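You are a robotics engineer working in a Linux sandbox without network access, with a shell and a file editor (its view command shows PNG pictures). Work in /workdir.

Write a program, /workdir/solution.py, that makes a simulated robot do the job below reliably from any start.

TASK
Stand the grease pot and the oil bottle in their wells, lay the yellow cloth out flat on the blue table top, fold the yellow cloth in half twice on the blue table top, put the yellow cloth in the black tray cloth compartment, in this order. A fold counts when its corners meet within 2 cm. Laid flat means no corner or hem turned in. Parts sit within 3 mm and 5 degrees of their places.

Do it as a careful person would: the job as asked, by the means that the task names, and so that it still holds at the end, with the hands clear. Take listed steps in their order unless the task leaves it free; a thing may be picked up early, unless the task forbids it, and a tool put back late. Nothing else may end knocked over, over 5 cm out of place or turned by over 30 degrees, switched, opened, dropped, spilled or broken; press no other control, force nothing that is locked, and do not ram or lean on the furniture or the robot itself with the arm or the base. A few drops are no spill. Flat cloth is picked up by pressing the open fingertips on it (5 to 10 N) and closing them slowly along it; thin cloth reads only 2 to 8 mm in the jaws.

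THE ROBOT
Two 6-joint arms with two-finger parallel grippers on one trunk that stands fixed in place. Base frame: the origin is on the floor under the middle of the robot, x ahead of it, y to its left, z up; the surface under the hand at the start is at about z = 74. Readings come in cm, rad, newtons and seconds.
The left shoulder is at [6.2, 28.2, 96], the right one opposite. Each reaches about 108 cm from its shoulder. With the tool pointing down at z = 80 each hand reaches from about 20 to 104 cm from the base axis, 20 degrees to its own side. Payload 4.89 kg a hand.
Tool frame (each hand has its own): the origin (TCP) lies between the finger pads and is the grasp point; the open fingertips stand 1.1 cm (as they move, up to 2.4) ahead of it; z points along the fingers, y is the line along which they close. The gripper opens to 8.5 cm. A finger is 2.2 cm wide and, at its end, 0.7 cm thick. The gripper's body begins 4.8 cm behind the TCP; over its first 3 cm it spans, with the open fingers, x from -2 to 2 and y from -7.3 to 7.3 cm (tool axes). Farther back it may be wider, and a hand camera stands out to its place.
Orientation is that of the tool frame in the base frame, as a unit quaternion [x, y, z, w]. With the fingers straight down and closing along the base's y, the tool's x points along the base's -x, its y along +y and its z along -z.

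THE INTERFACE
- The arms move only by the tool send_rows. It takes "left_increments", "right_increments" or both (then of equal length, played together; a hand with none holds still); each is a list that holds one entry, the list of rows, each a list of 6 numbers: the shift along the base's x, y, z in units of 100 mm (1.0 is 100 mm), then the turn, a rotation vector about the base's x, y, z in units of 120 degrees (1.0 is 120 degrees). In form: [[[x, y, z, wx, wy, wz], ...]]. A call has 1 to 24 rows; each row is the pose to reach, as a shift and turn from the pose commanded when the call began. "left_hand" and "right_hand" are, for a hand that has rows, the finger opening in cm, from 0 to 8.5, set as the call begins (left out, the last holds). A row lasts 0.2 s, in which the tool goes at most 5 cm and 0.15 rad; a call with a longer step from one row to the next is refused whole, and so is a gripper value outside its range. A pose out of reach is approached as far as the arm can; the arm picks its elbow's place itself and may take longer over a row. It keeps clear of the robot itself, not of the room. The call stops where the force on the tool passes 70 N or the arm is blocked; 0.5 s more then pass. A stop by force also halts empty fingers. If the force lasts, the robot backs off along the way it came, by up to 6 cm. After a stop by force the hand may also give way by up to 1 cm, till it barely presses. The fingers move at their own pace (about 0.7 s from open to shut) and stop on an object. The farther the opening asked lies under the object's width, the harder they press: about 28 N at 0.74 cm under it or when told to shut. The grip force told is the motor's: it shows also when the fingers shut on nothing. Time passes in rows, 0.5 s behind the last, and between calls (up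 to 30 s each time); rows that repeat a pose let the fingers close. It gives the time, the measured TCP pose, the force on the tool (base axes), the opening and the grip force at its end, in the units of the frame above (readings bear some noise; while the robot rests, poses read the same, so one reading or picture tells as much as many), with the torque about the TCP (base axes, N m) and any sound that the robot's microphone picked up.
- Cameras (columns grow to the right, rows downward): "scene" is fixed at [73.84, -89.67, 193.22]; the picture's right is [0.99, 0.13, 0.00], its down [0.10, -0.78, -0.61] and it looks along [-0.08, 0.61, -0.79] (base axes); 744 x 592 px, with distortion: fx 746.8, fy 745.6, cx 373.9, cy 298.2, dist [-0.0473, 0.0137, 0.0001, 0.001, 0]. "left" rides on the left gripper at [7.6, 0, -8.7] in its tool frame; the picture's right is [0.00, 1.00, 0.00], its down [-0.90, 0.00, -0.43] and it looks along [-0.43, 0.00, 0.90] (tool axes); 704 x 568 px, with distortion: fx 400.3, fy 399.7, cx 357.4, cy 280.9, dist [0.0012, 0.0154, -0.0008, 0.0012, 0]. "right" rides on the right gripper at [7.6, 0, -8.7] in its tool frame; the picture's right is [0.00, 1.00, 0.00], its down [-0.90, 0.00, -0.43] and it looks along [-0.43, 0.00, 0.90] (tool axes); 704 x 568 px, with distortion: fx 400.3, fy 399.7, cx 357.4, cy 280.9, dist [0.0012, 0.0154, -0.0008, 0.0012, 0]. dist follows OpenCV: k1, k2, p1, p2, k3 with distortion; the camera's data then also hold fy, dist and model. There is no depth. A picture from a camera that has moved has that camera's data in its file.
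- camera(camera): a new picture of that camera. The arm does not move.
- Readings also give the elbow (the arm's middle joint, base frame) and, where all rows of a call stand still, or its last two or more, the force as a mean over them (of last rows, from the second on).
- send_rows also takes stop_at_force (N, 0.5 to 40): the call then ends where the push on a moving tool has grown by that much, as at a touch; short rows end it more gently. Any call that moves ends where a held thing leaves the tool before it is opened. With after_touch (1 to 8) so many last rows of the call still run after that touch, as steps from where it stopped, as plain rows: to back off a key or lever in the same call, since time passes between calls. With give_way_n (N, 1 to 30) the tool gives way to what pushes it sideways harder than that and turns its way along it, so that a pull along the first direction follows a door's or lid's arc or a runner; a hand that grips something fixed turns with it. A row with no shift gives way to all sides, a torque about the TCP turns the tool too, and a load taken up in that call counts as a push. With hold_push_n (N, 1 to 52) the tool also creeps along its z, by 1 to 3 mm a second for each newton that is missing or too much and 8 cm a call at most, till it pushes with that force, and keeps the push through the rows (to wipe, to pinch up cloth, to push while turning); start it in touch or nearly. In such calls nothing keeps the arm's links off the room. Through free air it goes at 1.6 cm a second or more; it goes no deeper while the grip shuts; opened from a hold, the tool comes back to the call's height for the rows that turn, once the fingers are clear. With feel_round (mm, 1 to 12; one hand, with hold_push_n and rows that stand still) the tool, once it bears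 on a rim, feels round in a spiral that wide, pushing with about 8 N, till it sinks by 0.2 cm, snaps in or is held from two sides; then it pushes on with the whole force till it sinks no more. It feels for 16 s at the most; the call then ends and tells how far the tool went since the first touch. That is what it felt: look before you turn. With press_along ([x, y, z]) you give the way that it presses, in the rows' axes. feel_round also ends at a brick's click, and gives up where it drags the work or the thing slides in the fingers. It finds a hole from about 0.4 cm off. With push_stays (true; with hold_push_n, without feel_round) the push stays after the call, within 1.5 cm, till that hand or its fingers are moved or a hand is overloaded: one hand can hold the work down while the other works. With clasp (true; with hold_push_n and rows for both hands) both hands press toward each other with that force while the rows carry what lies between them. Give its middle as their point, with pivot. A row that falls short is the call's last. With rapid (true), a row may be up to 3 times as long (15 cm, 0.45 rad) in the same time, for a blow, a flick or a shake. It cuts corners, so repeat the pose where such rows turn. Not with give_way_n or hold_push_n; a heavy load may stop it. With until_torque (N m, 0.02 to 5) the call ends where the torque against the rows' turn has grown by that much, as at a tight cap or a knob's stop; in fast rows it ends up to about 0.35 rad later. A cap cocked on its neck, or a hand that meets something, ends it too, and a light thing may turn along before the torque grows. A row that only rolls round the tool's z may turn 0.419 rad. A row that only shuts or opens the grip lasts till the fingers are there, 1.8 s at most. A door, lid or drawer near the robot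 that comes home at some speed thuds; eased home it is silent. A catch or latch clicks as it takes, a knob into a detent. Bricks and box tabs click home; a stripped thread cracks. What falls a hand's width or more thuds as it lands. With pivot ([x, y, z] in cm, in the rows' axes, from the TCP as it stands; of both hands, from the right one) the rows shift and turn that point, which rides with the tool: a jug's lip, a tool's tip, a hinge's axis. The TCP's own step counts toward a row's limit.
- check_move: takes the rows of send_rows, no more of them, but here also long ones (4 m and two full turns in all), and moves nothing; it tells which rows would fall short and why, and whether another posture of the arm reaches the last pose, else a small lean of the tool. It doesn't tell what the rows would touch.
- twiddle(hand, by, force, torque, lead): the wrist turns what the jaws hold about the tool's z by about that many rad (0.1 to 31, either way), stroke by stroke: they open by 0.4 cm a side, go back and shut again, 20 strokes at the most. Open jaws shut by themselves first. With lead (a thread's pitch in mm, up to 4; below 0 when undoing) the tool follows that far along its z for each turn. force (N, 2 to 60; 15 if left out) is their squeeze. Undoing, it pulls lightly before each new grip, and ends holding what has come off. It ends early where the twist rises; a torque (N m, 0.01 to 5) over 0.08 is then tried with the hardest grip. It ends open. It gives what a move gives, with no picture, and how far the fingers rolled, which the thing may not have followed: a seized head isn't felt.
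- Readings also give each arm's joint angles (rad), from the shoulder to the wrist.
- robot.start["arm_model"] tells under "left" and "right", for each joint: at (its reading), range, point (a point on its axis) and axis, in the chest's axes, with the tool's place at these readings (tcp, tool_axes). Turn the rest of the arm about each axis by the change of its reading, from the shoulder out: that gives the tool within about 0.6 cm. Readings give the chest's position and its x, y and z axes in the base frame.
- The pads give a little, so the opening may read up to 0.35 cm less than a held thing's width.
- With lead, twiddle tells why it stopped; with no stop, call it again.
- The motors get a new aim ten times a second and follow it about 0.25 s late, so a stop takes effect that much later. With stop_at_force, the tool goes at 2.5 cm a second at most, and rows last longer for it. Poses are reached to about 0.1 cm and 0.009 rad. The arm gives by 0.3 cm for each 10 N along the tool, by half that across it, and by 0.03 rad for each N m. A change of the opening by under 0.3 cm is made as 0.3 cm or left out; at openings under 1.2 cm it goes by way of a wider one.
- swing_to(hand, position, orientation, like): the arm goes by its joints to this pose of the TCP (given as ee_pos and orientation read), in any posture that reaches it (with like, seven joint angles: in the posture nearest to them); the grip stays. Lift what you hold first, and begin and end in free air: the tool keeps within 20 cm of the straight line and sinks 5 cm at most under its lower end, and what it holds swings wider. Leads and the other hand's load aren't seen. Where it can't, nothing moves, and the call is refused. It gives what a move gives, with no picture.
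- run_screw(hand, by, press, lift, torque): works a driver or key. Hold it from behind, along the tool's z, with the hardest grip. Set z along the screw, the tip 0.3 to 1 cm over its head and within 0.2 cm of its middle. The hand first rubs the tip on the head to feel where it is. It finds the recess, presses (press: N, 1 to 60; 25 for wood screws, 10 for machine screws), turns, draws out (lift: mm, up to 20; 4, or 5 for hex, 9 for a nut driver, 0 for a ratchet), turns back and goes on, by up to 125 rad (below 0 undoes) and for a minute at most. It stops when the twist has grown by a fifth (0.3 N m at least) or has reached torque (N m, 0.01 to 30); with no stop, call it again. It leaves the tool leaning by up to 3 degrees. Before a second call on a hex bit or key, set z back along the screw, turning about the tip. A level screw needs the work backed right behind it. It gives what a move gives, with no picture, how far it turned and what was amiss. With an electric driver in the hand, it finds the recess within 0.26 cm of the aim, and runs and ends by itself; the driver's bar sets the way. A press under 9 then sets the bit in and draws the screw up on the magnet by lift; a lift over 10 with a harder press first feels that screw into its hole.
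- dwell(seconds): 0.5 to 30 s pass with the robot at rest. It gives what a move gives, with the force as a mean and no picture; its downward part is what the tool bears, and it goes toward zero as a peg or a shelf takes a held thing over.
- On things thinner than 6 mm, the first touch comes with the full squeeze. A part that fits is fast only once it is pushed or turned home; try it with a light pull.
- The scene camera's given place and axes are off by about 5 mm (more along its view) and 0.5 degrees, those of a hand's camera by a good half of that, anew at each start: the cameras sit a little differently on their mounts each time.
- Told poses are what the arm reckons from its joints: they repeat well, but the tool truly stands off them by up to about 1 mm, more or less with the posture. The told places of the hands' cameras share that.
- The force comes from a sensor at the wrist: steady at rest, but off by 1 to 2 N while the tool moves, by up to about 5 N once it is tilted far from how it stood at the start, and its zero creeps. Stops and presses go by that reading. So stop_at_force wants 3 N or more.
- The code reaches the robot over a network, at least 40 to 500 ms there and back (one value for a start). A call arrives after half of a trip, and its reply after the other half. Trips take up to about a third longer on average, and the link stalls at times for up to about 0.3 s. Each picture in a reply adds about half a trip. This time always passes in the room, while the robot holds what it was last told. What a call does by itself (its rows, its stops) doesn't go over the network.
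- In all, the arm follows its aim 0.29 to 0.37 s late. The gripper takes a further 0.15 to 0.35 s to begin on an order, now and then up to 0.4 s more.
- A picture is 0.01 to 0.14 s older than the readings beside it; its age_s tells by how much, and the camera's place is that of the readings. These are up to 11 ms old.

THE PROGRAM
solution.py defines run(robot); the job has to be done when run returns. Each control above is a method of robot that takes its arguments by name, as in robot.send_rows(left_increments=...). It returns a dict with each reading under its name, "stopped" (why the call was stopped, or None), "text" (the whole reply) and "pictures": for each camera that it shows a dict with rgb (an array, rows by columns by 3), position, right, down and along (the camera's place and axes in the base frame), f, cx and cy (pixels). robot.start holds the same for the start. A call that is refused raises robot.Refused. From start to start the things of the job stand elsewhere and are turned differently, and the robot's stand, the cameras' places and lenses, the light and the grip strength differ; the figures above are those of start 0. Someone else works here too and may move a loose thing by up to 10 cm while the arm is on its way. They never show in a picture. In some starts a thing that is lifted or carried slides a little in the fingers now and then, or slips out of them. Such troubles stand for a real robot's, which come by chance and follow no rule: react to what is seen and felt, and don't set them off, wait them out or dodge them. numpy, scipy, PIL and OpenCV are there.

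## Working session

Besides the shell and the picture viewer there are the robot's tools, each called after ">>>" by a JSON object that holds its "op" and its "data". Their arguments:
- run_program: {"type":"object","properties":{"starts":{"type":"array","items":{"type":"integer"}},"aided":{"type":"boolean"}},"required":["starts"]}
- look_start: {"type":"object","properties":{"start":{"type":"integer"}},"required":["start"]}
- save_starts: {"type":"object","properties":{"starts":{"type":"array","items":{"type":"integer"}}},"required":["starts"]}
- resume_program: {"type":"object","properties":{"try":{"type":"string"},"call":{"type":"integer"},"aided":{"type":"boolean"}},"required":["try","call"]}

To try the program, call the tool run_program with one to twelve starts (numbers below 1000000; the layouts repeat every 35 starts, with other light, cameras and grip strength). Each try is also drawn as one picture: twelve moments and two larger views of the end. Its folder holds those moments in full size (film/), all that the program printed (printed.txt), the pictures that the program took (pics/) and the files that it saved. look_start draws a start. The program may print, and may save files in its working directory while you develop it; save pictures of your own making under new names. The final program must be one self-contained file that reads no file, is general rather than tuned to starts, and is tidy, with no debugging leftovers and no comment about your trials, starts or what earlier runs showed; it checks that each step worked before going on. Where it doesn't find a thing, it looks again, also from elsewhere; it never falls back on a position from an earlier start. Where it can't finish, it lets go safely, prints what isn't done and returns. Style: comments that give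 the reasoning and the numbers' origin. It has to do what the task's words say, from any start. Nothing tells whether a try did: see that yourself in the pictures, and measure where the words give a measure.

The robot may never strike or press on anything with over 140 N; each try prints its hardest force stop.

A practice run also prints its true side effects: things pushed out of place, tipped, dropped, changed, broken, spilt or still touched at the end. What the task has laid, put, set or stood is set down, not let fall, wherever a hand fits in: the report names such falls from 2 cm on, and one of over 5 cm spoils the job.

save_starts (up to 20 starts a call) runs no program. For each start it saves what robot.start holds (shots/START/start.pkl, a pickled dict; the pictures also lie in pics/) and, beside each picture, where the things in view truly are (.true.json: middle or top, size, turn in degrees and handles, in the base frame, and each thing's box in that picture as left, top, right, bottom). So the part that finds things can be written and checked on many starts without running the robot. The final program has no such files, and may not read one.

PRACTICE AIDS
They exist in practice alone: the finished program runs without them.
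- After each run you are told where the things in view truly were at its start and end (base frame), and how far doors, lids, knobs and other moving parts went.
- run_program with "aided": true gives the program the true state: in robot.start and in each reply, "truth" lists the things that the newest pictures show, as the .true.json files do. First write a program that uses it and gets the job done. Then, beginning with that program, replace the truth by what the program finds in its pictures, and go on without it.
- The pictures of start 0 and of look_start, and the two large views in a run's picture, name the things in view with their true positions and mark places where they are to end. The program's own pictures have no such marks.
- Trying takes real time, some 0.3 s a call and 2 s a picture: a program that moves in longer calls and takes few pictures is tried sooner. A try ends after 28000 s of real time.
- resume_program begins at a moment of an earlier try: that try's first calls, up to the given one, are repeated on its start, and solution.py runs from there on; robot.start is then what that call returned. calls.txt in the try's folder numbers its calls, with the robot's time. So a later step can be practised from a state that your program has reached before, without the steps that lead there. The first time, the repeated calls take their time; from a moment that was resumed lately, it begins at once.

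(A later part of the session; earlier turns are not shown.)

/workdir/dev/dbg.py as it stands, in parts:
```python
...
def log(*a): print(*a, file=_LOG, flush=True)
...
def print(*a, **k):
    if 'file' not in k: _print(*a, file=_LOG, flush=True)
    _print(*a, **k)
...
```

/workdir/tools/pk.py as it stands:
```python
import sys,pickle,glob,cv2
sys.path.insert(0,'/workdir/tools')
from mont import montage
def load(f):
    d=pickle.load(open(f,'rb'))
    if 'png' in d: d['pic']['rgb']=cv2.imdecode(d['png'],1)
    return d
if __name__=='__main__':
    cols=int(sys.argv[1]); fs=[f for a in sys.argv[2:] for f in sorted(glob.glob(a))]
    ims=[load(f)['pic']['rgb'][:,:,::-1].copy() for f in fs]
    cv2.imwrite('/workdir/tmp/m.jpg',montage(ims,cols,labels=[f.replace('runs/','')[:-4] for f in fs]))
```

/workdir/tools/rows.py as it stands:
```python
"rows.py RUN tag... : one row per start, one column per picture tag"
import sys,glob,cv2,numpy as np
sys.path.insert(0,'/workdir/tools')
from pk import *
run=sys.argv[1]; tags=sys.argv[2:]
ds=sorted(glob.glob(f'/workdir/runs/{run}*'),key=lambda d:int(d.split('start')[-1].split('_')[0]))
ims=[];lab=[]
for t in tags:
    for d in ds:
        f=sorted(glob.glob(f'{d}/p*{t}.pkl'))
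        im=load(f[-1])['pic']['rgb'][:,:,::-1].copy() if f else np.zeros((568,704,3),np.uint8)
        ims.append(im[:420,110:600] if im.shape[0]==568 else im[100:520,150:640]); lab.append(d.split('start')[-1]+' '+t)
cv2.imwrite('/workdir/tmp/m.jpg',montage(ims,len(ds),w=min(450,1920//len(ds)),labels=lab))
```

>>> {"op": "run_program", "data": {"starts": [8,43,78,113,148,183,218,253], "aided": true}}

```text
start 8: the program ran to its end; ended at 126 s after 71 calls; force stops 0; side effects: none; picture: runs/012_start8/film.png
truly, at the start (base frame, cm): grease pot middle [80.8, 28.7, 76.7], turned -154.0 degrees; oil bottle middle [78.1, 16.1, 78.2], turned 113.0 degrees; yellow cloth middle [65.0, -6.3, 76.1], its own corners [[70.3, -15.7, 75.8], [66.1, -4.8, 74.1], [67.4, 5.9, 74.5], [52.6, -9.9, 74.1]], 25% lying open; blue table top top [64.8, -1.3, 74.0], turned 90.0 degrees; black tray cloth compartment top [52.0, 22.2, 74.4], turned 90.0 degrees; brown carton right bottom flap middle [38.3, 75.0, 74.5], turned to -0.0 degrees (shut 90.0, open 0.0); brown carton back bottom flap middle [37.9, 78.0, 75.1], turned to 0.0 degrees (shut 90.0, open 0.0); red tape gun middle [50.2, 54.4, 76.9], turned 10.0 degrees; brown carton back wall middle [46.8, 78.0, 75.1], turned to 178.0 degrees (shut 90.0, open 0.0); brown carton back top flap middle [55.7, 78.0, 75.1], turned to 0.0 degrees (shut 90.0, open 0.0); order label middle [69.3, 72.0, 81.5], turned -90.0 degrees; brown carton front bottom flap middle [37.9, 94.0, 74.2], turned to 0.0 degrees (shut 90.0, open 0.0); brown carton left bottom flap middle [38.3, 97.0, 74.8], turned to 0.0 degrees (shut 90.0, open 0.0); copper choke middle [66.5, -48.5, 75.8], turned -90.0 degrees; copper choke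 middle [59.5, -48.5, 75.8], turned -90.0 degrees; thumb nut middle [74.0, -48.5, 76.3], turned -90.0 degrees
truly, at the end (base frame, cm): grease pot middle [80.8, 28.7, 76.7], turned -154.0 degrees; oil bottle middle [78.1, 16.1, 78.2], turned 113.0 degrees; yellow cloth middle [51.2, 18.6, 75.4], its own corners [[56.4, 15.9, 74.7], [57.3, 13.0, 74.5], [46.4, 5.7, 74.1], [48.7, 7.0, 75.1]], 32% lying open; blue table top top [64.8, -1.3, 74.0], turned 90.0 degrees; black tray cloth compartment top [52.0, 22.2, 74.4], turned 90.0 degrees; black tray middle [48.8, 22.2, 75.5], turned -90.0 degrees; copper choke middle [59.5, -48.5, 75.8], turned -90.0 degrees; red tape gun middle [50.2, 54.4, 76.9], turned 10.0 degrees; brush clip middle [59.5, -54.7, 75.5], turned -90.0 degrees; motor bearing middle [59.5, -61.0, 75.3], turned -90.0 degrees
truly, parts that move: brown carton right bottom flap turns from 90 (shut) to 0 (open) degrees: -0 at the start, -0 to -0 on the way, -0 at the end; brown carton back bottom flap turns from 90 (shut) to 0 (open) degrees: 0 at the start, 0 to 0 on the way, 0 at the end; brown carton back wall turns from 90 (shut) to 0 (open) degrees: 178 at the start, 178 to 178 on the way, 178 at the end; brown carton back top flap turns from 90 (shut) to 0 (open) degrees: 0 at the start, 0 to 0 on the way, 0 at the end; brown carton front bottom flap turns from 90 (shut) to 0 (open) degrees: 0 at the start, 0 to 0 on the way, 0 at the end; brown carton left bottom flap turns from 90 (shut) to 0 (open) degrees: 0 at the start, 0 to 0 on the way, 0 at the end
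0 {'01': 3.0, '02': 14.3, '03': 11.8, '12': 13.1, '13': 10.5, '23': 2.8}

start 43: the program ran to its end; ended at 124 s after 71 calls; force stops 0; side effects: none; picture: runs/012_start43/film.png
truly, at the start (base frame, cm): grease pot middle [80.8, 28.7, 76.7], turned -154.0 degrees; oil bottle middle [78.1, 16.1, 78.2], turned 113.0 degrees; yellow cloth middle [65.0, -6.3, 76.1], its own corners [[70.3, -15.7, 75.8], [66.1, -4.8, 74.1], [67.4, 5.9, 74.5], [52.6, -9.9, 74.1]], 25% lying open; blue table top top [64.8, -1.3, 74.0], turned 90.0 degrees; black tray cloth compartment top [52.0, 22.2, 74.4], turned 90.0 degrees; black tray middle [48.8, 22.2, 75.5], turned -90.0 degrees; red tape gun middle [50.2, 54.4, 76.9], turned 10.0 degrees
truly, at the end (base frame, cm): grease pot middle [80.8, 28.7, 76.7], turned -154.0 degrees; oil bottle middle [78.1, 16.1, 78.2], turned 113.0 degrees; yellow cloth middle [52.0, 22.1, 75.4], its own corners [[60.0, 15.5, 75.5], [53.0, 16.6, 75.2], [59.0, 12.5, 74.5], [59.1, 15.2, 75.3]], 26% lying open; blue table top top [64.8, -1.3, 74.0], turned 90.0 degrees; black tray cloth compartment top [52.1, 22.2, 74.4], turned 90.0 degrees; black tray middle [48.8, 22.2, 75.5], turned -90.0 degrees; red tape gun middle [50.2, 54.4, 76.9], turned 10.0 degrees; copper choke middle [59.5, -48.5, 75.8], turned -90.0 degrees; brush clip middle [59.5, -54.7, 75.5], turned -90.0 degrees; motor bearing middle [59.5, -61.0, 75.3], turned -90.0 degrees
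truly, parts that move: brown carton right wall turns from 90 (shut) to 0 (open) degrees: 2 at the start, 2 to 2 on the way, 2 at the end
1 {'01': 7.1, '02': 3.3, '03': 1.0, '12': 7.3, '13': 6.3, '23': 2.8}

start 78: the program ran to its end; ended at 121 s after 71 calls; force stops 0; side effects: none; picture: runs/012_start78/film.png
truly, at the start (base frame, cm): grease pot middle [80.8, 28.7, 76.7], turned -154.0 degrees; oil bottle middle [78.1, 16.1, 78.2], turned 113.0 degrees; yellow cloth middle [65.0, -6.2, 76.1], its own corners [[70.4, -15.7, 75.8], [66.1, -4.8, 74.1], [67.4, 5.9, 74.5], [52.6, -9.9, 74.1]], 25% lying open; blue table top top [64.8, -1.3, 74.0], turned 90.0 degrees; black tray cloth compartment top [52.0, 22.2, 74.4], turned 90.0 degrees; black tray middle [48.8, 22.2, 75.5], turned -90.0 degrees; red tape gun middle [50.2, 54.4, 76.9], turned 10.0 degrees
truly, at the end (base frame, cm): grease pot middle [80.8, 28.7, 76.7], turned -154.0 degrees; oil bottle middle [78.1, 16.1, 78.2], turned 113.0 degrees; yellow cloth middle [51.9, 22.9, 75.1], its own corners [[59.7, 16.8, 76.3], [59.3, 15.6, 74.5], [59.2, 14.2, 74.5], [59.2, 16.9, 75.7]], 26% lying open; blue table top top [64.8, -1.3, 74.0], turned 90.0 degrees; black tray cloth compartment top [52.0, 22.2, 74.4], turned 90.0 degrees; black tray middle [48.8, 22.2, 75.5], turned -90.0 degrees; red tape gun middle [50.2, 54.4, 76.9], turned 10.0 degrees; copper choke middle [59.5, -48.5, 75.8], turned -90.0 degrees; brush clip middle [59.5, -54.7, 75.5], turned -90.0 degrees; motor bearing middle [59.5, -61.0, 75.3], turned -90.0 degrees
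2 {'01': 2.2, '02': 3.2, '03': 0.8, '12': 1.4, '13': 1.8, '23': 3.0}

start 113: the program ran to its end; ended at 141 s after 71 calls; force stops 0; side effects: none; picture: runs/012_start113/film.png
truly, at the start (base frame, cm): grease pot middle [80.8, 28.7, 76.7], turned -154.0 degrees; oil bottle middle [78.1, 16.1, 78.2], turned 113.0 degrees; yellow cloth middle [65.0, -6.3, 76.1], its own corners [[70.3, -15.7, 75.8], [66.1, -4.8, 74.1], [67.4, 5.9, 74.5], [52.6, -9.9, 74.1]], 25% lying open; blue table top top [64.8, -1.3, 74.0], turned 90.0 degrees; black tray cloth compartment top [52.0, 22.2, 74.4], turned 90.0 degrees; red tape gun middle [50.2, 54.4, 76.9], turned 10.0 degrees; black tray middle [48.8, 22.2, 75.5], turned -90.0 degrees; order label middle [69.3, 72.0, 81.5], turned -90.0 degrees; copper choke middle [59.5, -48.5, 75.8], turned -90.0 degrees
truly, at the end (base frame, cm): grease pot middle [80.8, 28.7, 76.7], turned -154.0 degrees; oil bottle middle [78.1, 16.1, 78.2], turned 113.0 degrees; yellow cloth middle [51.8, 21.6, 75.2], its own corners [[56.5, 13.2, 75.7], [53.9, 13.7, 74.5], [54.4, 11.8, 76.8], [55.1, 13.6, 75.3]], 24% lying open; blue table top top [64.8, -1.3, 74.0], turned 90.0 degrees; black tray cloth compartment top [52.1, 22.2, 74.4], turned 90.0 degrees; black tray middle [48.8, 22.2, 75.5], turned -90.0 degrees; copper choke middle [59.5, -48.5, 75.8], turned -90.0 degrees; red tape gun middle [50.2, 54.4, 76.9], turned 10.0 degrees; brush clip middle [59.5, -54.7, 75.5], turned -90.0 degrees; motor bearing middle [59.5, -61.0, 75.3], turned -90.0 degrees
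truly, parts that move: brown carton right top flap turns from 90 (shut) to 0 (open) degrees: -0 at the start, -0 to -0 on the way, -0 at the end
3 {'01': 2.9, '02': 2.8, '03': 1.5, '12': 3.0, '13': 1.4, '23': 2.4}

start 148: the program ran to its end; ended at 126 s after 72 calls; force stops 0; side effects: none; picture: runs/012_start148/film.png
truly, at the start (base frame, cm): grease pot middle [80.8, 28.7, 76.7], turned -154.0 degrees; oil bottle middle [78.1, 16.1, 78.2], turned 113.0 degrees; yellow cloth middle [65.0, -6.3, 76.1], its own corners [[70.3, -15.7, 75.8], [66.1, -4.8, 74.1], [67.4, 5.9, 74.5], [52.6, -9.9, 74.1]], 25% lying open; blue table top top [64.8, -1.3, 74.0], turned 90.0 degrees; black tray cloth compartment top [52.0, 22.2, 74.4], turned 90.0 degrees; black tray middle [48.8, 22.2, 75.5], turned -90.0 degrees; red tape gun middle [50.2, 54.4, 76.9], turned 10.0 degrees
truly, at the end (base frame, cm): grease pot middle [80.8, 28.7, 76.7], turned -154.0 degrees; oil bottle middle [78.1, 16.1, 78.2], turned 113.0 degrees; yellow cloth middle [52.2, 22.7, 75.7], its own corners [[61.2, 17.4, 74.5], [54.4, 15.4, 74.5], [58.5, 18.1, 75.1], [59.1, 15.7, 76.4]], 23% lying open; blue table top top [64.8, -1.3, 74.0], turned 90.0 degrees; black tray cloth compartment top [52.1, 22.2, 74.4], turned 90.0 degrees; black tray middle [48.8, 22.2, 75.5], turned -90.0 degrees; copper choke middle [59.5, -48.5, 75.8], turned -90.0 degrees; red tape gun middle [50.2, 54.4, 76.9], turned 10.0 degrees; brush clip middle [59.5, -54.7, 75.5], turned -90.0 degrees; motor bearing middle [59.5, -61.0, 75.3], turned -90.0 degrees
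4 {'01': 7.1, '02': 2.9, '03': 3.3, '12': 4.9, '13': 5.1, '23': 2.8}

start 183: the program ran to its end; ended at 135 s after 71 calls; force stops 0; side effects: none; picture: runs/012_start183/film.png
truly, at the start (base frame, cm): grease pot middle [80.8, 28.7, 76.7], turned -154.0 degrees; oil bottle middle [78.1, 16.1, 78.2], turned 113.0 degrees; yellow cloth middle [65.0, -6.3, 76.1], its own corners [[70.3, -15.7, 75.8], [66.1, -4.8, 74.1], [67.4, 5.9, 74.5], [52.6, -9.9, 74.1]], 25% lying open; blue table top top [64.8, -1.3, 74.0], turned 90.0 degrees; black tray cloth compartment top [52.0, 22.2, 74.4], turned 90.0 degrees; black tray middle [48.8, 22.2, 75.5], turned -90.0 degrees; red tape gun middle [50.2, 54.4, 76.9], turned 10.0 degrees; copper choke middle [59.5, -48.5, 75.8], turned -90.0 degrees
truly, at the end (base frame, cm): grease pot middle [80.8, 28.7, 76.7], turned -154.0 degrees; oil bottle middle [78.1, 16.1, 78.2], turned 113.0 degrees; yellow cloth middle [52.1, 16.3, 76.3], its own corners [[58.4, 15.7, 74.5], [55.4, 14.6, 74.5], [51.9, 0.9, 74.1], [54.4, 4.2, 76.3]], 31% lying open; blue table top top [64.8, -1.3, 74.0], turned 90.0 degrees; black tray cloth compartment top [52.1, 22.2, 74.4], turned 90.0 degrees; black tray middle [48.8, 22.2, 75.5], turned -90.0 degrees; red tape gun middle [50.2, 54.4, 76.9], turned 10.0 degrees; copper choke middle [59.5, -48.5, 75.8], turned -90.0 degrees; brush clip middle [59.5, -54.7, 75.5], turned -90.0 degrees; motor bearing middle [59.5, -61.0, 75.3], turned -90.0 degrees
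5 {'01': 3.2, '02': 16.2, '03': 12.3, '12': 14.1, '13': 10.6, '23': 4.7}

start 218: the program ran to its end; ended at 126 s after 71 calls; force stops 0; side effects: none; picture: runs/012_start218/film.png
truly, at the start (base frame, cm): grease pot middle [80.8, 28.7, 76.7], turned -154.0 degrees; oil bottle middle [78.1, 16.1, 78.2], turned 113.0 degrees; yellow cloth middle [65.0, -6.3, 76.1], its own corners [[70.3, -15.7, 75.8], [66.1, -4.8, 74.1], [67.4, 5.9, 74.5], [52.6, -9.9, 74.1]], 25% lying open; blue table top top [64.8, -1.3, 74.0], turned 90.0 degrees; black tray cloth compartment top [52.0, 22.2, 74.4], turned 90.0 degrees; red tape gun middle [50.2, 54.4, 76.9], turned 10.0 degrees; copper choke middle [66.5, -48.5, 75.8], turned -90.0 degrees; copper choke middle [59.5, -48.5, 75.8], turned -90.0 degrees; thumb nut middle [74.0, -48.5, 76.3], turned -90.0 degrees; order label middle [69.3, 72.0, 81.5], turned -90.0 degrees; black tray middle [48.8, 22.2, 75.5], turned -90.0 degrees; motor brush middle [66.5, -54.7, 75.7], turned -90.0 degrees; thumb nut middle [74.0, -54.5, 76.3], turned -90.0 degrees; brush clip middle [59.5, -54.7, 75.5], turned -90.0 degrees; label feeder middle [71.9, 72.0, 77.7], turned -90.0 degrees
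truly, at the end (base frame, cm): grease pot middle [80.8, 28.7, 76.7], turned -154.0 degrees; oil bottle middle [78.1, 16.1, 78.2], turned 113.0 degrees; yellow cloth middle [51.1, 22.8, 75.4], its own corners [[60.2, 17.0, 76.1], [54.0, 17.4, 74.5], [58.3, 15.8, 74.6], [58.1, 16.9, 76.4]], 24% lying open; blue table top top [64.8, -1.3, 74.0], turned 90.0 degrees; black tray cloth compartment top [52.1, 22.2, 74.4], turned 90.0 degrees; black tray middle [48.8, 22.2, 75.5], turned -90.0 degrees; red tape gun middle [50.2, 54.4, 76.9], turned 10.0 degrees; copper choke middle [59.5, -48.5, 75.8], turned -90.0 degrees; brush clip middle [59.5, -54.7, 75.5], turned -90.0 degrees; motor bearing middle [59.5, -61.0, 75.3], turned -90.0 degrees
6 {'01': 6.4, '02': 2.7, '03': 2.1, '12': 4.6, '13': 4.5, '23': 2.1}

start 253: the program ran to its end; ended at 133 s after 71 calls; force stops 0; side effects: none; picture: runs/012_start253/film.png
truly, at the start (base frame, cm): grease pot middle [80.8, 28.7, 76.7], turned -154.0 degrees; oil bottle middle [78.1, 16.1, 78.2], turned 113.0 degrees; yellow cloth middle [65.0, -6.3, 76.1], its own corners [[70.3, -15.7, 75.8], [66.1, -4.8, 74.1], [67.4, 5.9, 74.5], [52.6, -9.9, 74.1]], 25% lying open; blue table top top [64.8, -1.3, 74.0], turned 90.0 degrees; black tray cloth compartment top [52.0, 22.2, 74.4], turned 90.0 degrees; red tape gun middle [50.2, 54.4, 76.9], turned 10.0 degrees; black tray middle [48.8, 22.2, 75.5], turned -90.0 degrees; order label middle [69.3, 72.0, 81.5], turned -90.0 degrees; label feeder middle [71.9, 72.0, 77.7], turned -90.0 degrees; copper choke middle [59.5, -48.5, 75.8], turned -90.0 degrees
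truly, at the end (base frame, cm): grease pot middle [80.8, 28.7, 76.7], turned -154.0 degrees; oil bottle middle [78.1, 16.1, 78.2], turned 113.0 degrees; yellow cloth middle [51.1, 23.0, 75.3], its own corners [[58.9, 16.7, 76.0], [56.9, 15.9, 74.5], [58.1, 13.9, 74.5], [58.2, 16.8, 75.6]], 26% lying open; blue table top top [64.8, -1.3, 74.0], turned 90.0 degrees; black tray cloth compartment top [52.0, 22.2, 74.4], turned 90.0 degrees; black tray middle [48.8, 22.2, 75.5], turned -90.0 degrees; copper choke middle [59.5, -48.5, 75.8], turned -90.0 degrees; red tape gun middle [50.2, 54.4, 76.9], turned 10.0 degrees; brush clip middle [59.5, -54.7, 75.5], turned -90.0 degrees; motor bearing middle [59.5, -61.0, 75.3], turned -90.0 degrees
7 {'01': 2.6, '02': 3.3, '03': 0.8, '12': 2.3, '13': 1.9, '23': 3.1}
```

```bash
cd /workdir && python3 tools/rows.py 012 right_fold10 left_pinched2 scene_hang2 left_held2 left_fold20 left_pinched3 left_end0; for s in 8 43 78 113 148 183 218 253; do echo $s; grep -h "^GRAB\|^VAR\|^STATE fold\|^STATE hang" runs/012_start$s/log.txt | sed "s/{'01.*}//; s/, /,/g" | cut -c1-150 | tr '\n' ' ' | sed 's/STATE/\n /g'; echo; done
```

```text
8
GRAB [(0.29,6.1),(0.29,5.4)] VAR1 3 1.8 
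  hang1 [[62.0,-28.6,76.1],[61.4,1.9,76.2],[59.5,3.2,75.7],[59.8,-27.9,76.3]] 
  fold1  [[63.6,-29.2,75.4],[64.4,1.8,75.3],[64.8,3.0,74.1],[63.5,-28.4,75.0]] 75.4 GRAB [(0.19,43.0)] VAR2 4 6 7 
  hang2 [[64.6,-14.1,75.2],[63.5,-11.8,75.5],[58.9,1.8,74.1],[62.2,-27.5,75.4]] 
  fold2  [[65.0,-16.8,77.0],[63.5,-15.9,74.5],[50.3,-9.2,74.1],[56.2,-26.4,75.3]] 78.9 GRAB [(0.24,41.6)] 
  hang3 [[62.3,-2.6,80.0],[62.6,-1.3,77.1],[50.0,-9.4,74.1],[53.8,-11.2,75.3]] 
43
GRAB [(0.29,9.8),(0.23,8.7)] VAR1 4 1.8 
  hang1 [[60.6,-28.7,75.3],[61.9,2.1,75.8],[60.4,3.3,75.4],[59.7,-27.6,75.5]] 
  fold1  [[63.5,-28.9,75.4],[64.5,2.1,75.4],[64.9,3.1,74.2],[63.3,-28.1,74.9]] 75.4 GRAB [(0.44,24.1)] VAR2 6 6 7 
  hang2 [[63.1,-18.0,76.0],[63.5,-9.3,76.3],[64.0,-7.9,74.1],[62.7,-15.8,75.6]] 
  fold2  [[64.7,-16.2,75.2],[63.0,-12.1,74.1],[63.4,-18.4,74.1],[64.1,-15.9,74.8]] 77.8 GRAB [(0.48,23.5)] 
  hang3 [[65.4,-2.8,79.6],[61.3,1.8,80.7],[63.3,0.4,76.3],[64.0,-2.1,79.0]] 
78
GRAB [(0.19,37.6),(0.24,10.0)] VAR1 3 4 
  hang1 [[61.4,-28.4,75.9],[61.5,1.8,76.2],[60.2,3.2,76.0],[60.0,-27.5,76.1]] 
  fold1  [[63.7,-28.7,75.4],[64.3,2.1,75.3],[64.3,3.3,74.3],[63.6,-27.7,74.9]] 75.4 GRAB [(0.84,35.1)] VAR2 8 6 7 
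  hang2 [[63.1,-16.2,75.0],[64.1,-9.8,76.1],[64.9,-10.7,74.5],[62.6,-15.5,75.5]] 
  fold2  [[63.7,-14.8,75.8],[64.0,-12.8,74.1],[64.2,-14.8,74.1],[63.4,-14.4,75.3]] 77.3 GRAB [(0.36,38.4)] 
  hang3 [[64.5,-3.3,80.6],[63.5,0.4,78.8],[64.0,-0.7,77.5],[63.6,-2.5,80.6]] 
113
GRAB [(0.3,4.3),(0.41,3.0)] VAR1 4 4 
  hang1 [[61.3,-28.1,75.4],[61.6,2.0,75.7],[60.5,3.4,75.7],[59.6,-27.4,75.6]] 
  fold1  [[63.5,-28.5,75.5],[64.4,2.1,75.4],[64.4,3.4,74.3],[63.4,-27.7,74.9]] 75.5 GRAB [(0.63,12.9)] VAR2 6 12 7 
  hang2 [[63.9,-14.1,74.8],[63.0,-9.5,75.6],[63.4,-7.8,74.1],[63.1,-13.3,75.2]] 
  fold2  [[63.9,-15.9,75.9],[63.1,-15.3,74.1],[63.2,-17.6,74.3],[63.5,-15.5,75.3]] 79.8 GRAB [(0.63,23.0)] 
  hang3 [[60.7,-2.8,76.3],[58.9,0.0,76.7],[58.9,-2.1,74.1],[59.7,-2.0,76.7]] 
148
GRAB [(0.33,23.5),(0.72,17.9)] VAR1 5 2.5 
  hang1 [[61.0,-29.4,76.1],[60.6,0.7,75.9],[59.7,3.6,77.0],[60.4,-27.1,75.2]] 
  fold1  [[62.4,-29.8,75.1],[63.5,1.3,75.2],[62.0,3.7,74.1],[62.2,-26.8,74.6]] 75.7 GRAB [(0.68,5.7)] VAR2 4 12 7 
  hang2 [[62.8,-14.1,75.3],[61.2,-9.0,76.4],[60.0,-9.9,74.1],[60.6,-13.3,74.7]] 
  fold2  [[63.7,-16.7,74.5],[62.6,-14.5,74.1],[60.8,-18.2,74.1],[61.0,-17.6,75.2]] 76.6 GRAB [(0.88,7.2)] 
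  hang3 [[63.2,-1.5,80.3],[58.2,0.8,79.1],[61.6,-2.0,78.3],[61.8,-3.0,79.2]] 
183
GRAB [(0.19,31.8),(0.32,4.7)] VAR1 3.5 6 
  hang1 [[62.1,-27.8,75.3],[61.1,1.5,75.9],[58.1,3.0,75.6],[60.1,-27.3,75.8]] 
  fold1  [[63.9,-28.7,75.6],[64.4,1.7,75.3],[64.6,3.1,74.1],[63.7,-27.9,75.0]] 75.6 GRAB [(0.92,31.8)] VAR2 6 6 5 
  hang2 [[65.0,-13.4,75.3],[66.5,-10.1,75.8],[66.6,-8.1,74.1],[64.3,-12.5,74.9]] 
  fold2  [[66.1,-15.5,75.3],[66.8,-15.8,74.1],[66.1,-19.2,74.1],[64.8,-16.2,75.5]] 77.0 GRAB [(0.19,31.9)] 
  hang3 [[65.9,-3.4,79.4],[65.2,2.4,77.0],[65.7,-6.4,74.1],[63.4,-3.8,75.5]] 
218
GRAB [(0.19,43.9),(0.19,44.2)] VAR1 3.5 3 
  hang1 [[61.4,-29.9,77.9],[61.5,1.0,76.0],[59.9,3.0,75.7],[60.3,-27.4,76.5]] 
  fold1  [[62.1,-30.3,74.4],[64.5,0.9,75.4],[64.6,2.8,74.4],[63.0,-27.6,75.3]] 75.7 GRAB [(0.32,11.8)] VAR2 5 9 5.5 
  hang2 [[65.6,-16.7,76.1],[63.2,-12.9,76.3],[64.2,-14.2,74.3],[63.4,-15.8,75.2]] 
  fold2  [[65.2,-17.0,75.7],[61.7,-14.3,74.1],[64.0,-17.7,74.1],[63.2,-17.0,75.3]] 77.6 GRAB [(0.64,31.7)] 
  hang3 [[66.5,-5.6,81.0],[63.0,-0.2,81.7],[65.2,-2.5,78.9],[64.1,-4.1,79.8]] 
253
GRAB [(0.21,38.9),(0.21,38.9)] VAR1 3.5 7.5 
  hang1 [[62.0,-25.8,74.8],[61.5,-0.2,75.1],[61.4,1.4,74.9],[60.4,-25.8,75.4]] 
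  fold1  [[63.6,-28.6,75.5],[64.8,1.5,75.3],[64.7,3.0,74.1],[63.6,-27.7,74.9]] 75.5 GRAB [(0.38,39.1)] VAR2 8 12 6 
  hang2 [[64.9,-14.1,75.0],[63.8,-10.3,75.1],[64.6,-9.1,74.1],[63.4,-13.6,74.9]] 
  fold2  [[65.0,-13.9,76.4],[65.0,-13.1,74.1],[64.4,-14.8,74.1],[64.1,-14.0,75.8]] 77.2 GRAB [(0.38,38.4)] 
  hang3 [[65.2,-1.7,80.5],[61.8,1.7,79.3],[63.0,1.1,77.7],[64.1,-1.0,80.5]] 
```

View /workdir/tmp/m.jpg

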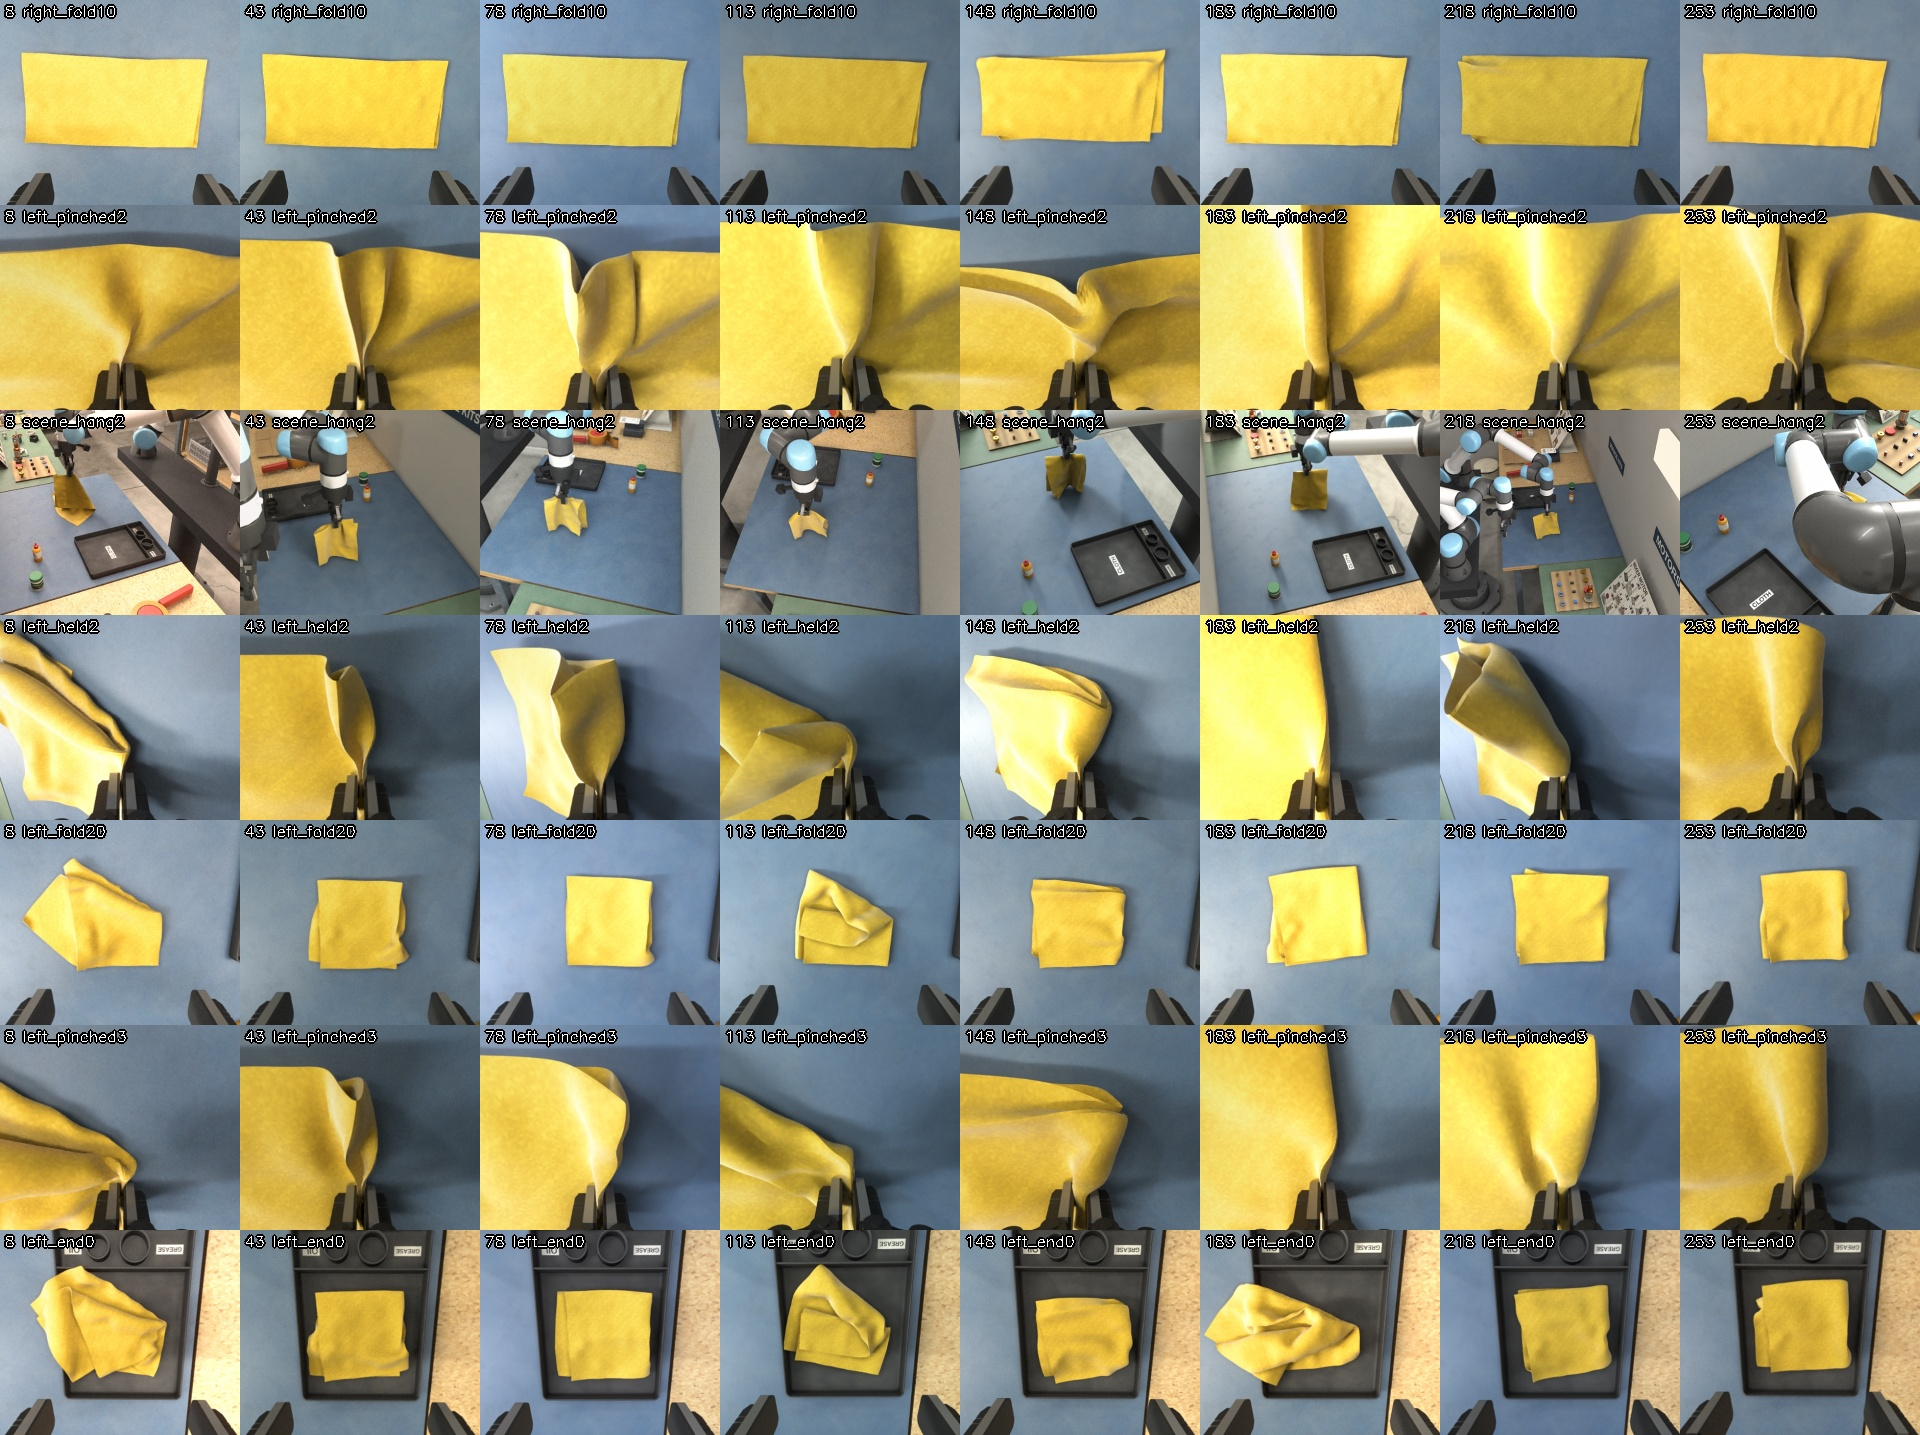

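```bash
cd /workdir && python3 - <<'EOF'
import glob,re,ast,numpy as np
for f in sorted(glob.glob('runs/00[5-8]*/log.txt')):
    last=None
    for l in open(f):
        m=re.search(r'PIC \w+ (\S*) \((\[\[.*\]\]), ([\d.]+), ([\d.]+)\)',l)
        if m and float(m[3])>=0.93 and ('laid' in m[1] or 'first' in m[1]):
            c=np.array(ast.literal_eval(m[2]))
            if last is not None and np.abs(c-last).max()<0.15: continue
            last=c
            if 'first' in m[1] and '008' in f and '148' not in f: continue
            D=lambda i,j: round(float(np.linalg.norm((c[i]-c[j])[:2])),1)
            print(f[5:-8],m[1],m[3],'sides',D(0,1),D(1,2),D(2,3),D(3,0),'diag',D(0,2),D(1,3),'z',(c[:,2]-74.1).round(1))
EOF
cat runs/008_start148/printed.txt | cut -c1-170 | sed 's/np.float64//g'
```

```text
007_start17 laid3_0 0.97 sides 31.5 29.7 31.2 29.0 diag 43.1 42.8 z [1.1 1.2 0.  0.2]
007_start20 laid0_0 0.94 sides 31.0 31.2 24.4 27.7 diag 44.6 35.3 z [0.1 1.1 0.  0. ]
007_start20 laid1_0 0.98 sides 31.6 31.0 30.0 31.4 diag 43.8 43.9 z [0.  0.  1.2 0.3]
007_start8 laid0_0 0.96 sides 30.9 30.0 27.5 29.9 diag 42.9 40.7 z [0.1 1.2 0.  0. ]
007_start8 laid2_0 0.98 sides 30.0 30.8 30.4 30.3 diag 43.4 42.5 z [1.2 0.  0.9 0.9]
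008_start148 first0 0.98 sides 31.0 31.2 30.3 30.3 diag 45.0 41.8 z [0.1 1.2 0.4 0. ]
008_start148 laid0_0 0.98 sides 31.2 31.7 30.8 29.6 diag 44.3 42.9 z [1.1 0.  0.  1.5]
008_start148 laid1_0 1.0 sides 31.5 31.6 31.1 30.6 diag 44.4 43.8 z [1.1 0.  0.  1.3]
008_start148 laid2_0 1.0 sides 31.7 31.6 30.7 31.6 diag 44.6 44.3 z [0.  0.4 0.  0. ]
  pinch 2 [(0.15, 24.0, (5.5)), (0.25, 23.3, (5.7))] 9.7
  TAUT 30.6 19.5 [0.15, 0.25]
0.98 {'01': 31.0, '02': 45.0, '03': 30.3, '12': 31.2, '13': 41.9, '23': 30.3}
0 {'height': 2.0, 'lean': 0.6, 'gap': 3.0, 'depth': 2.5, 'iron': 2, 'far': True}
  pinch 2 [(0.2, 23.6, (5.5)), (0.25, 24.3, (6.6))] 42.9
  held ([((3.4), 30.3), ((1.9), 27.7)], 29.5, 0.95)
  released ([((0.0), 31.7), ((1.2), 28.8)], 31.1, 0.97)
  ironed 2 ([((0.0), 31.7), ((1.1), 29.6)], 31.2, 0.98) shift [0. 0.]
  #38 0.98 {'01': 31.2, '02': 44.4, '03': 29.6, '12': 31.7, '13': 42.9, '23': 30.9}
1 {'height': 2.0, 'lean': 0.6, 'slack': 0.0, 'iron': 3, 'far': True}
  pinch 2 [(0.0, 18.4, (4.3)), (0.47, 3.6, (4.8))] 81.5
  held ([((0.0), 31.6), ((1.7), 30.0)], 30.5, 1.0)
  released ([((0.0), 31.6), ((1.7), 30.0)], 30.5, 1.0)
  ironed 3 ([((0.0), 31.6), ((1.3), 30.6)], 31.1, 1.0) shift [0. 0.]
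  #61 1.0 {'01': 31.5, '02': 44.4, '03': 30.6, '12': 31.6, '13': 43.9, '23': 31.1}
2 {'height': 1.0, 'lean': 0.7, 'iron': 1, 'far': True}
  pinch 2 [(0.28, 23.6, (7.8)), (0.25, 23.8, (8.2))] 119.5
  held ([((1.0), 30.7), ((2.0), 31.3)], 29.5, 0.99)
  released ([((0.0), 31.5), ((0.0), 31.7)], 30.6, 1.0)
  ironed 1 ([((0.0), 31.6), ((0.0), 31.6)], 30.7, 1.0) shift [0. 0.]
  #83 1.0 {'01': 31.7, '02': 44.6, '03': 31.6, '12': 31.6, '13': 44.3, '23': 30.7}
```

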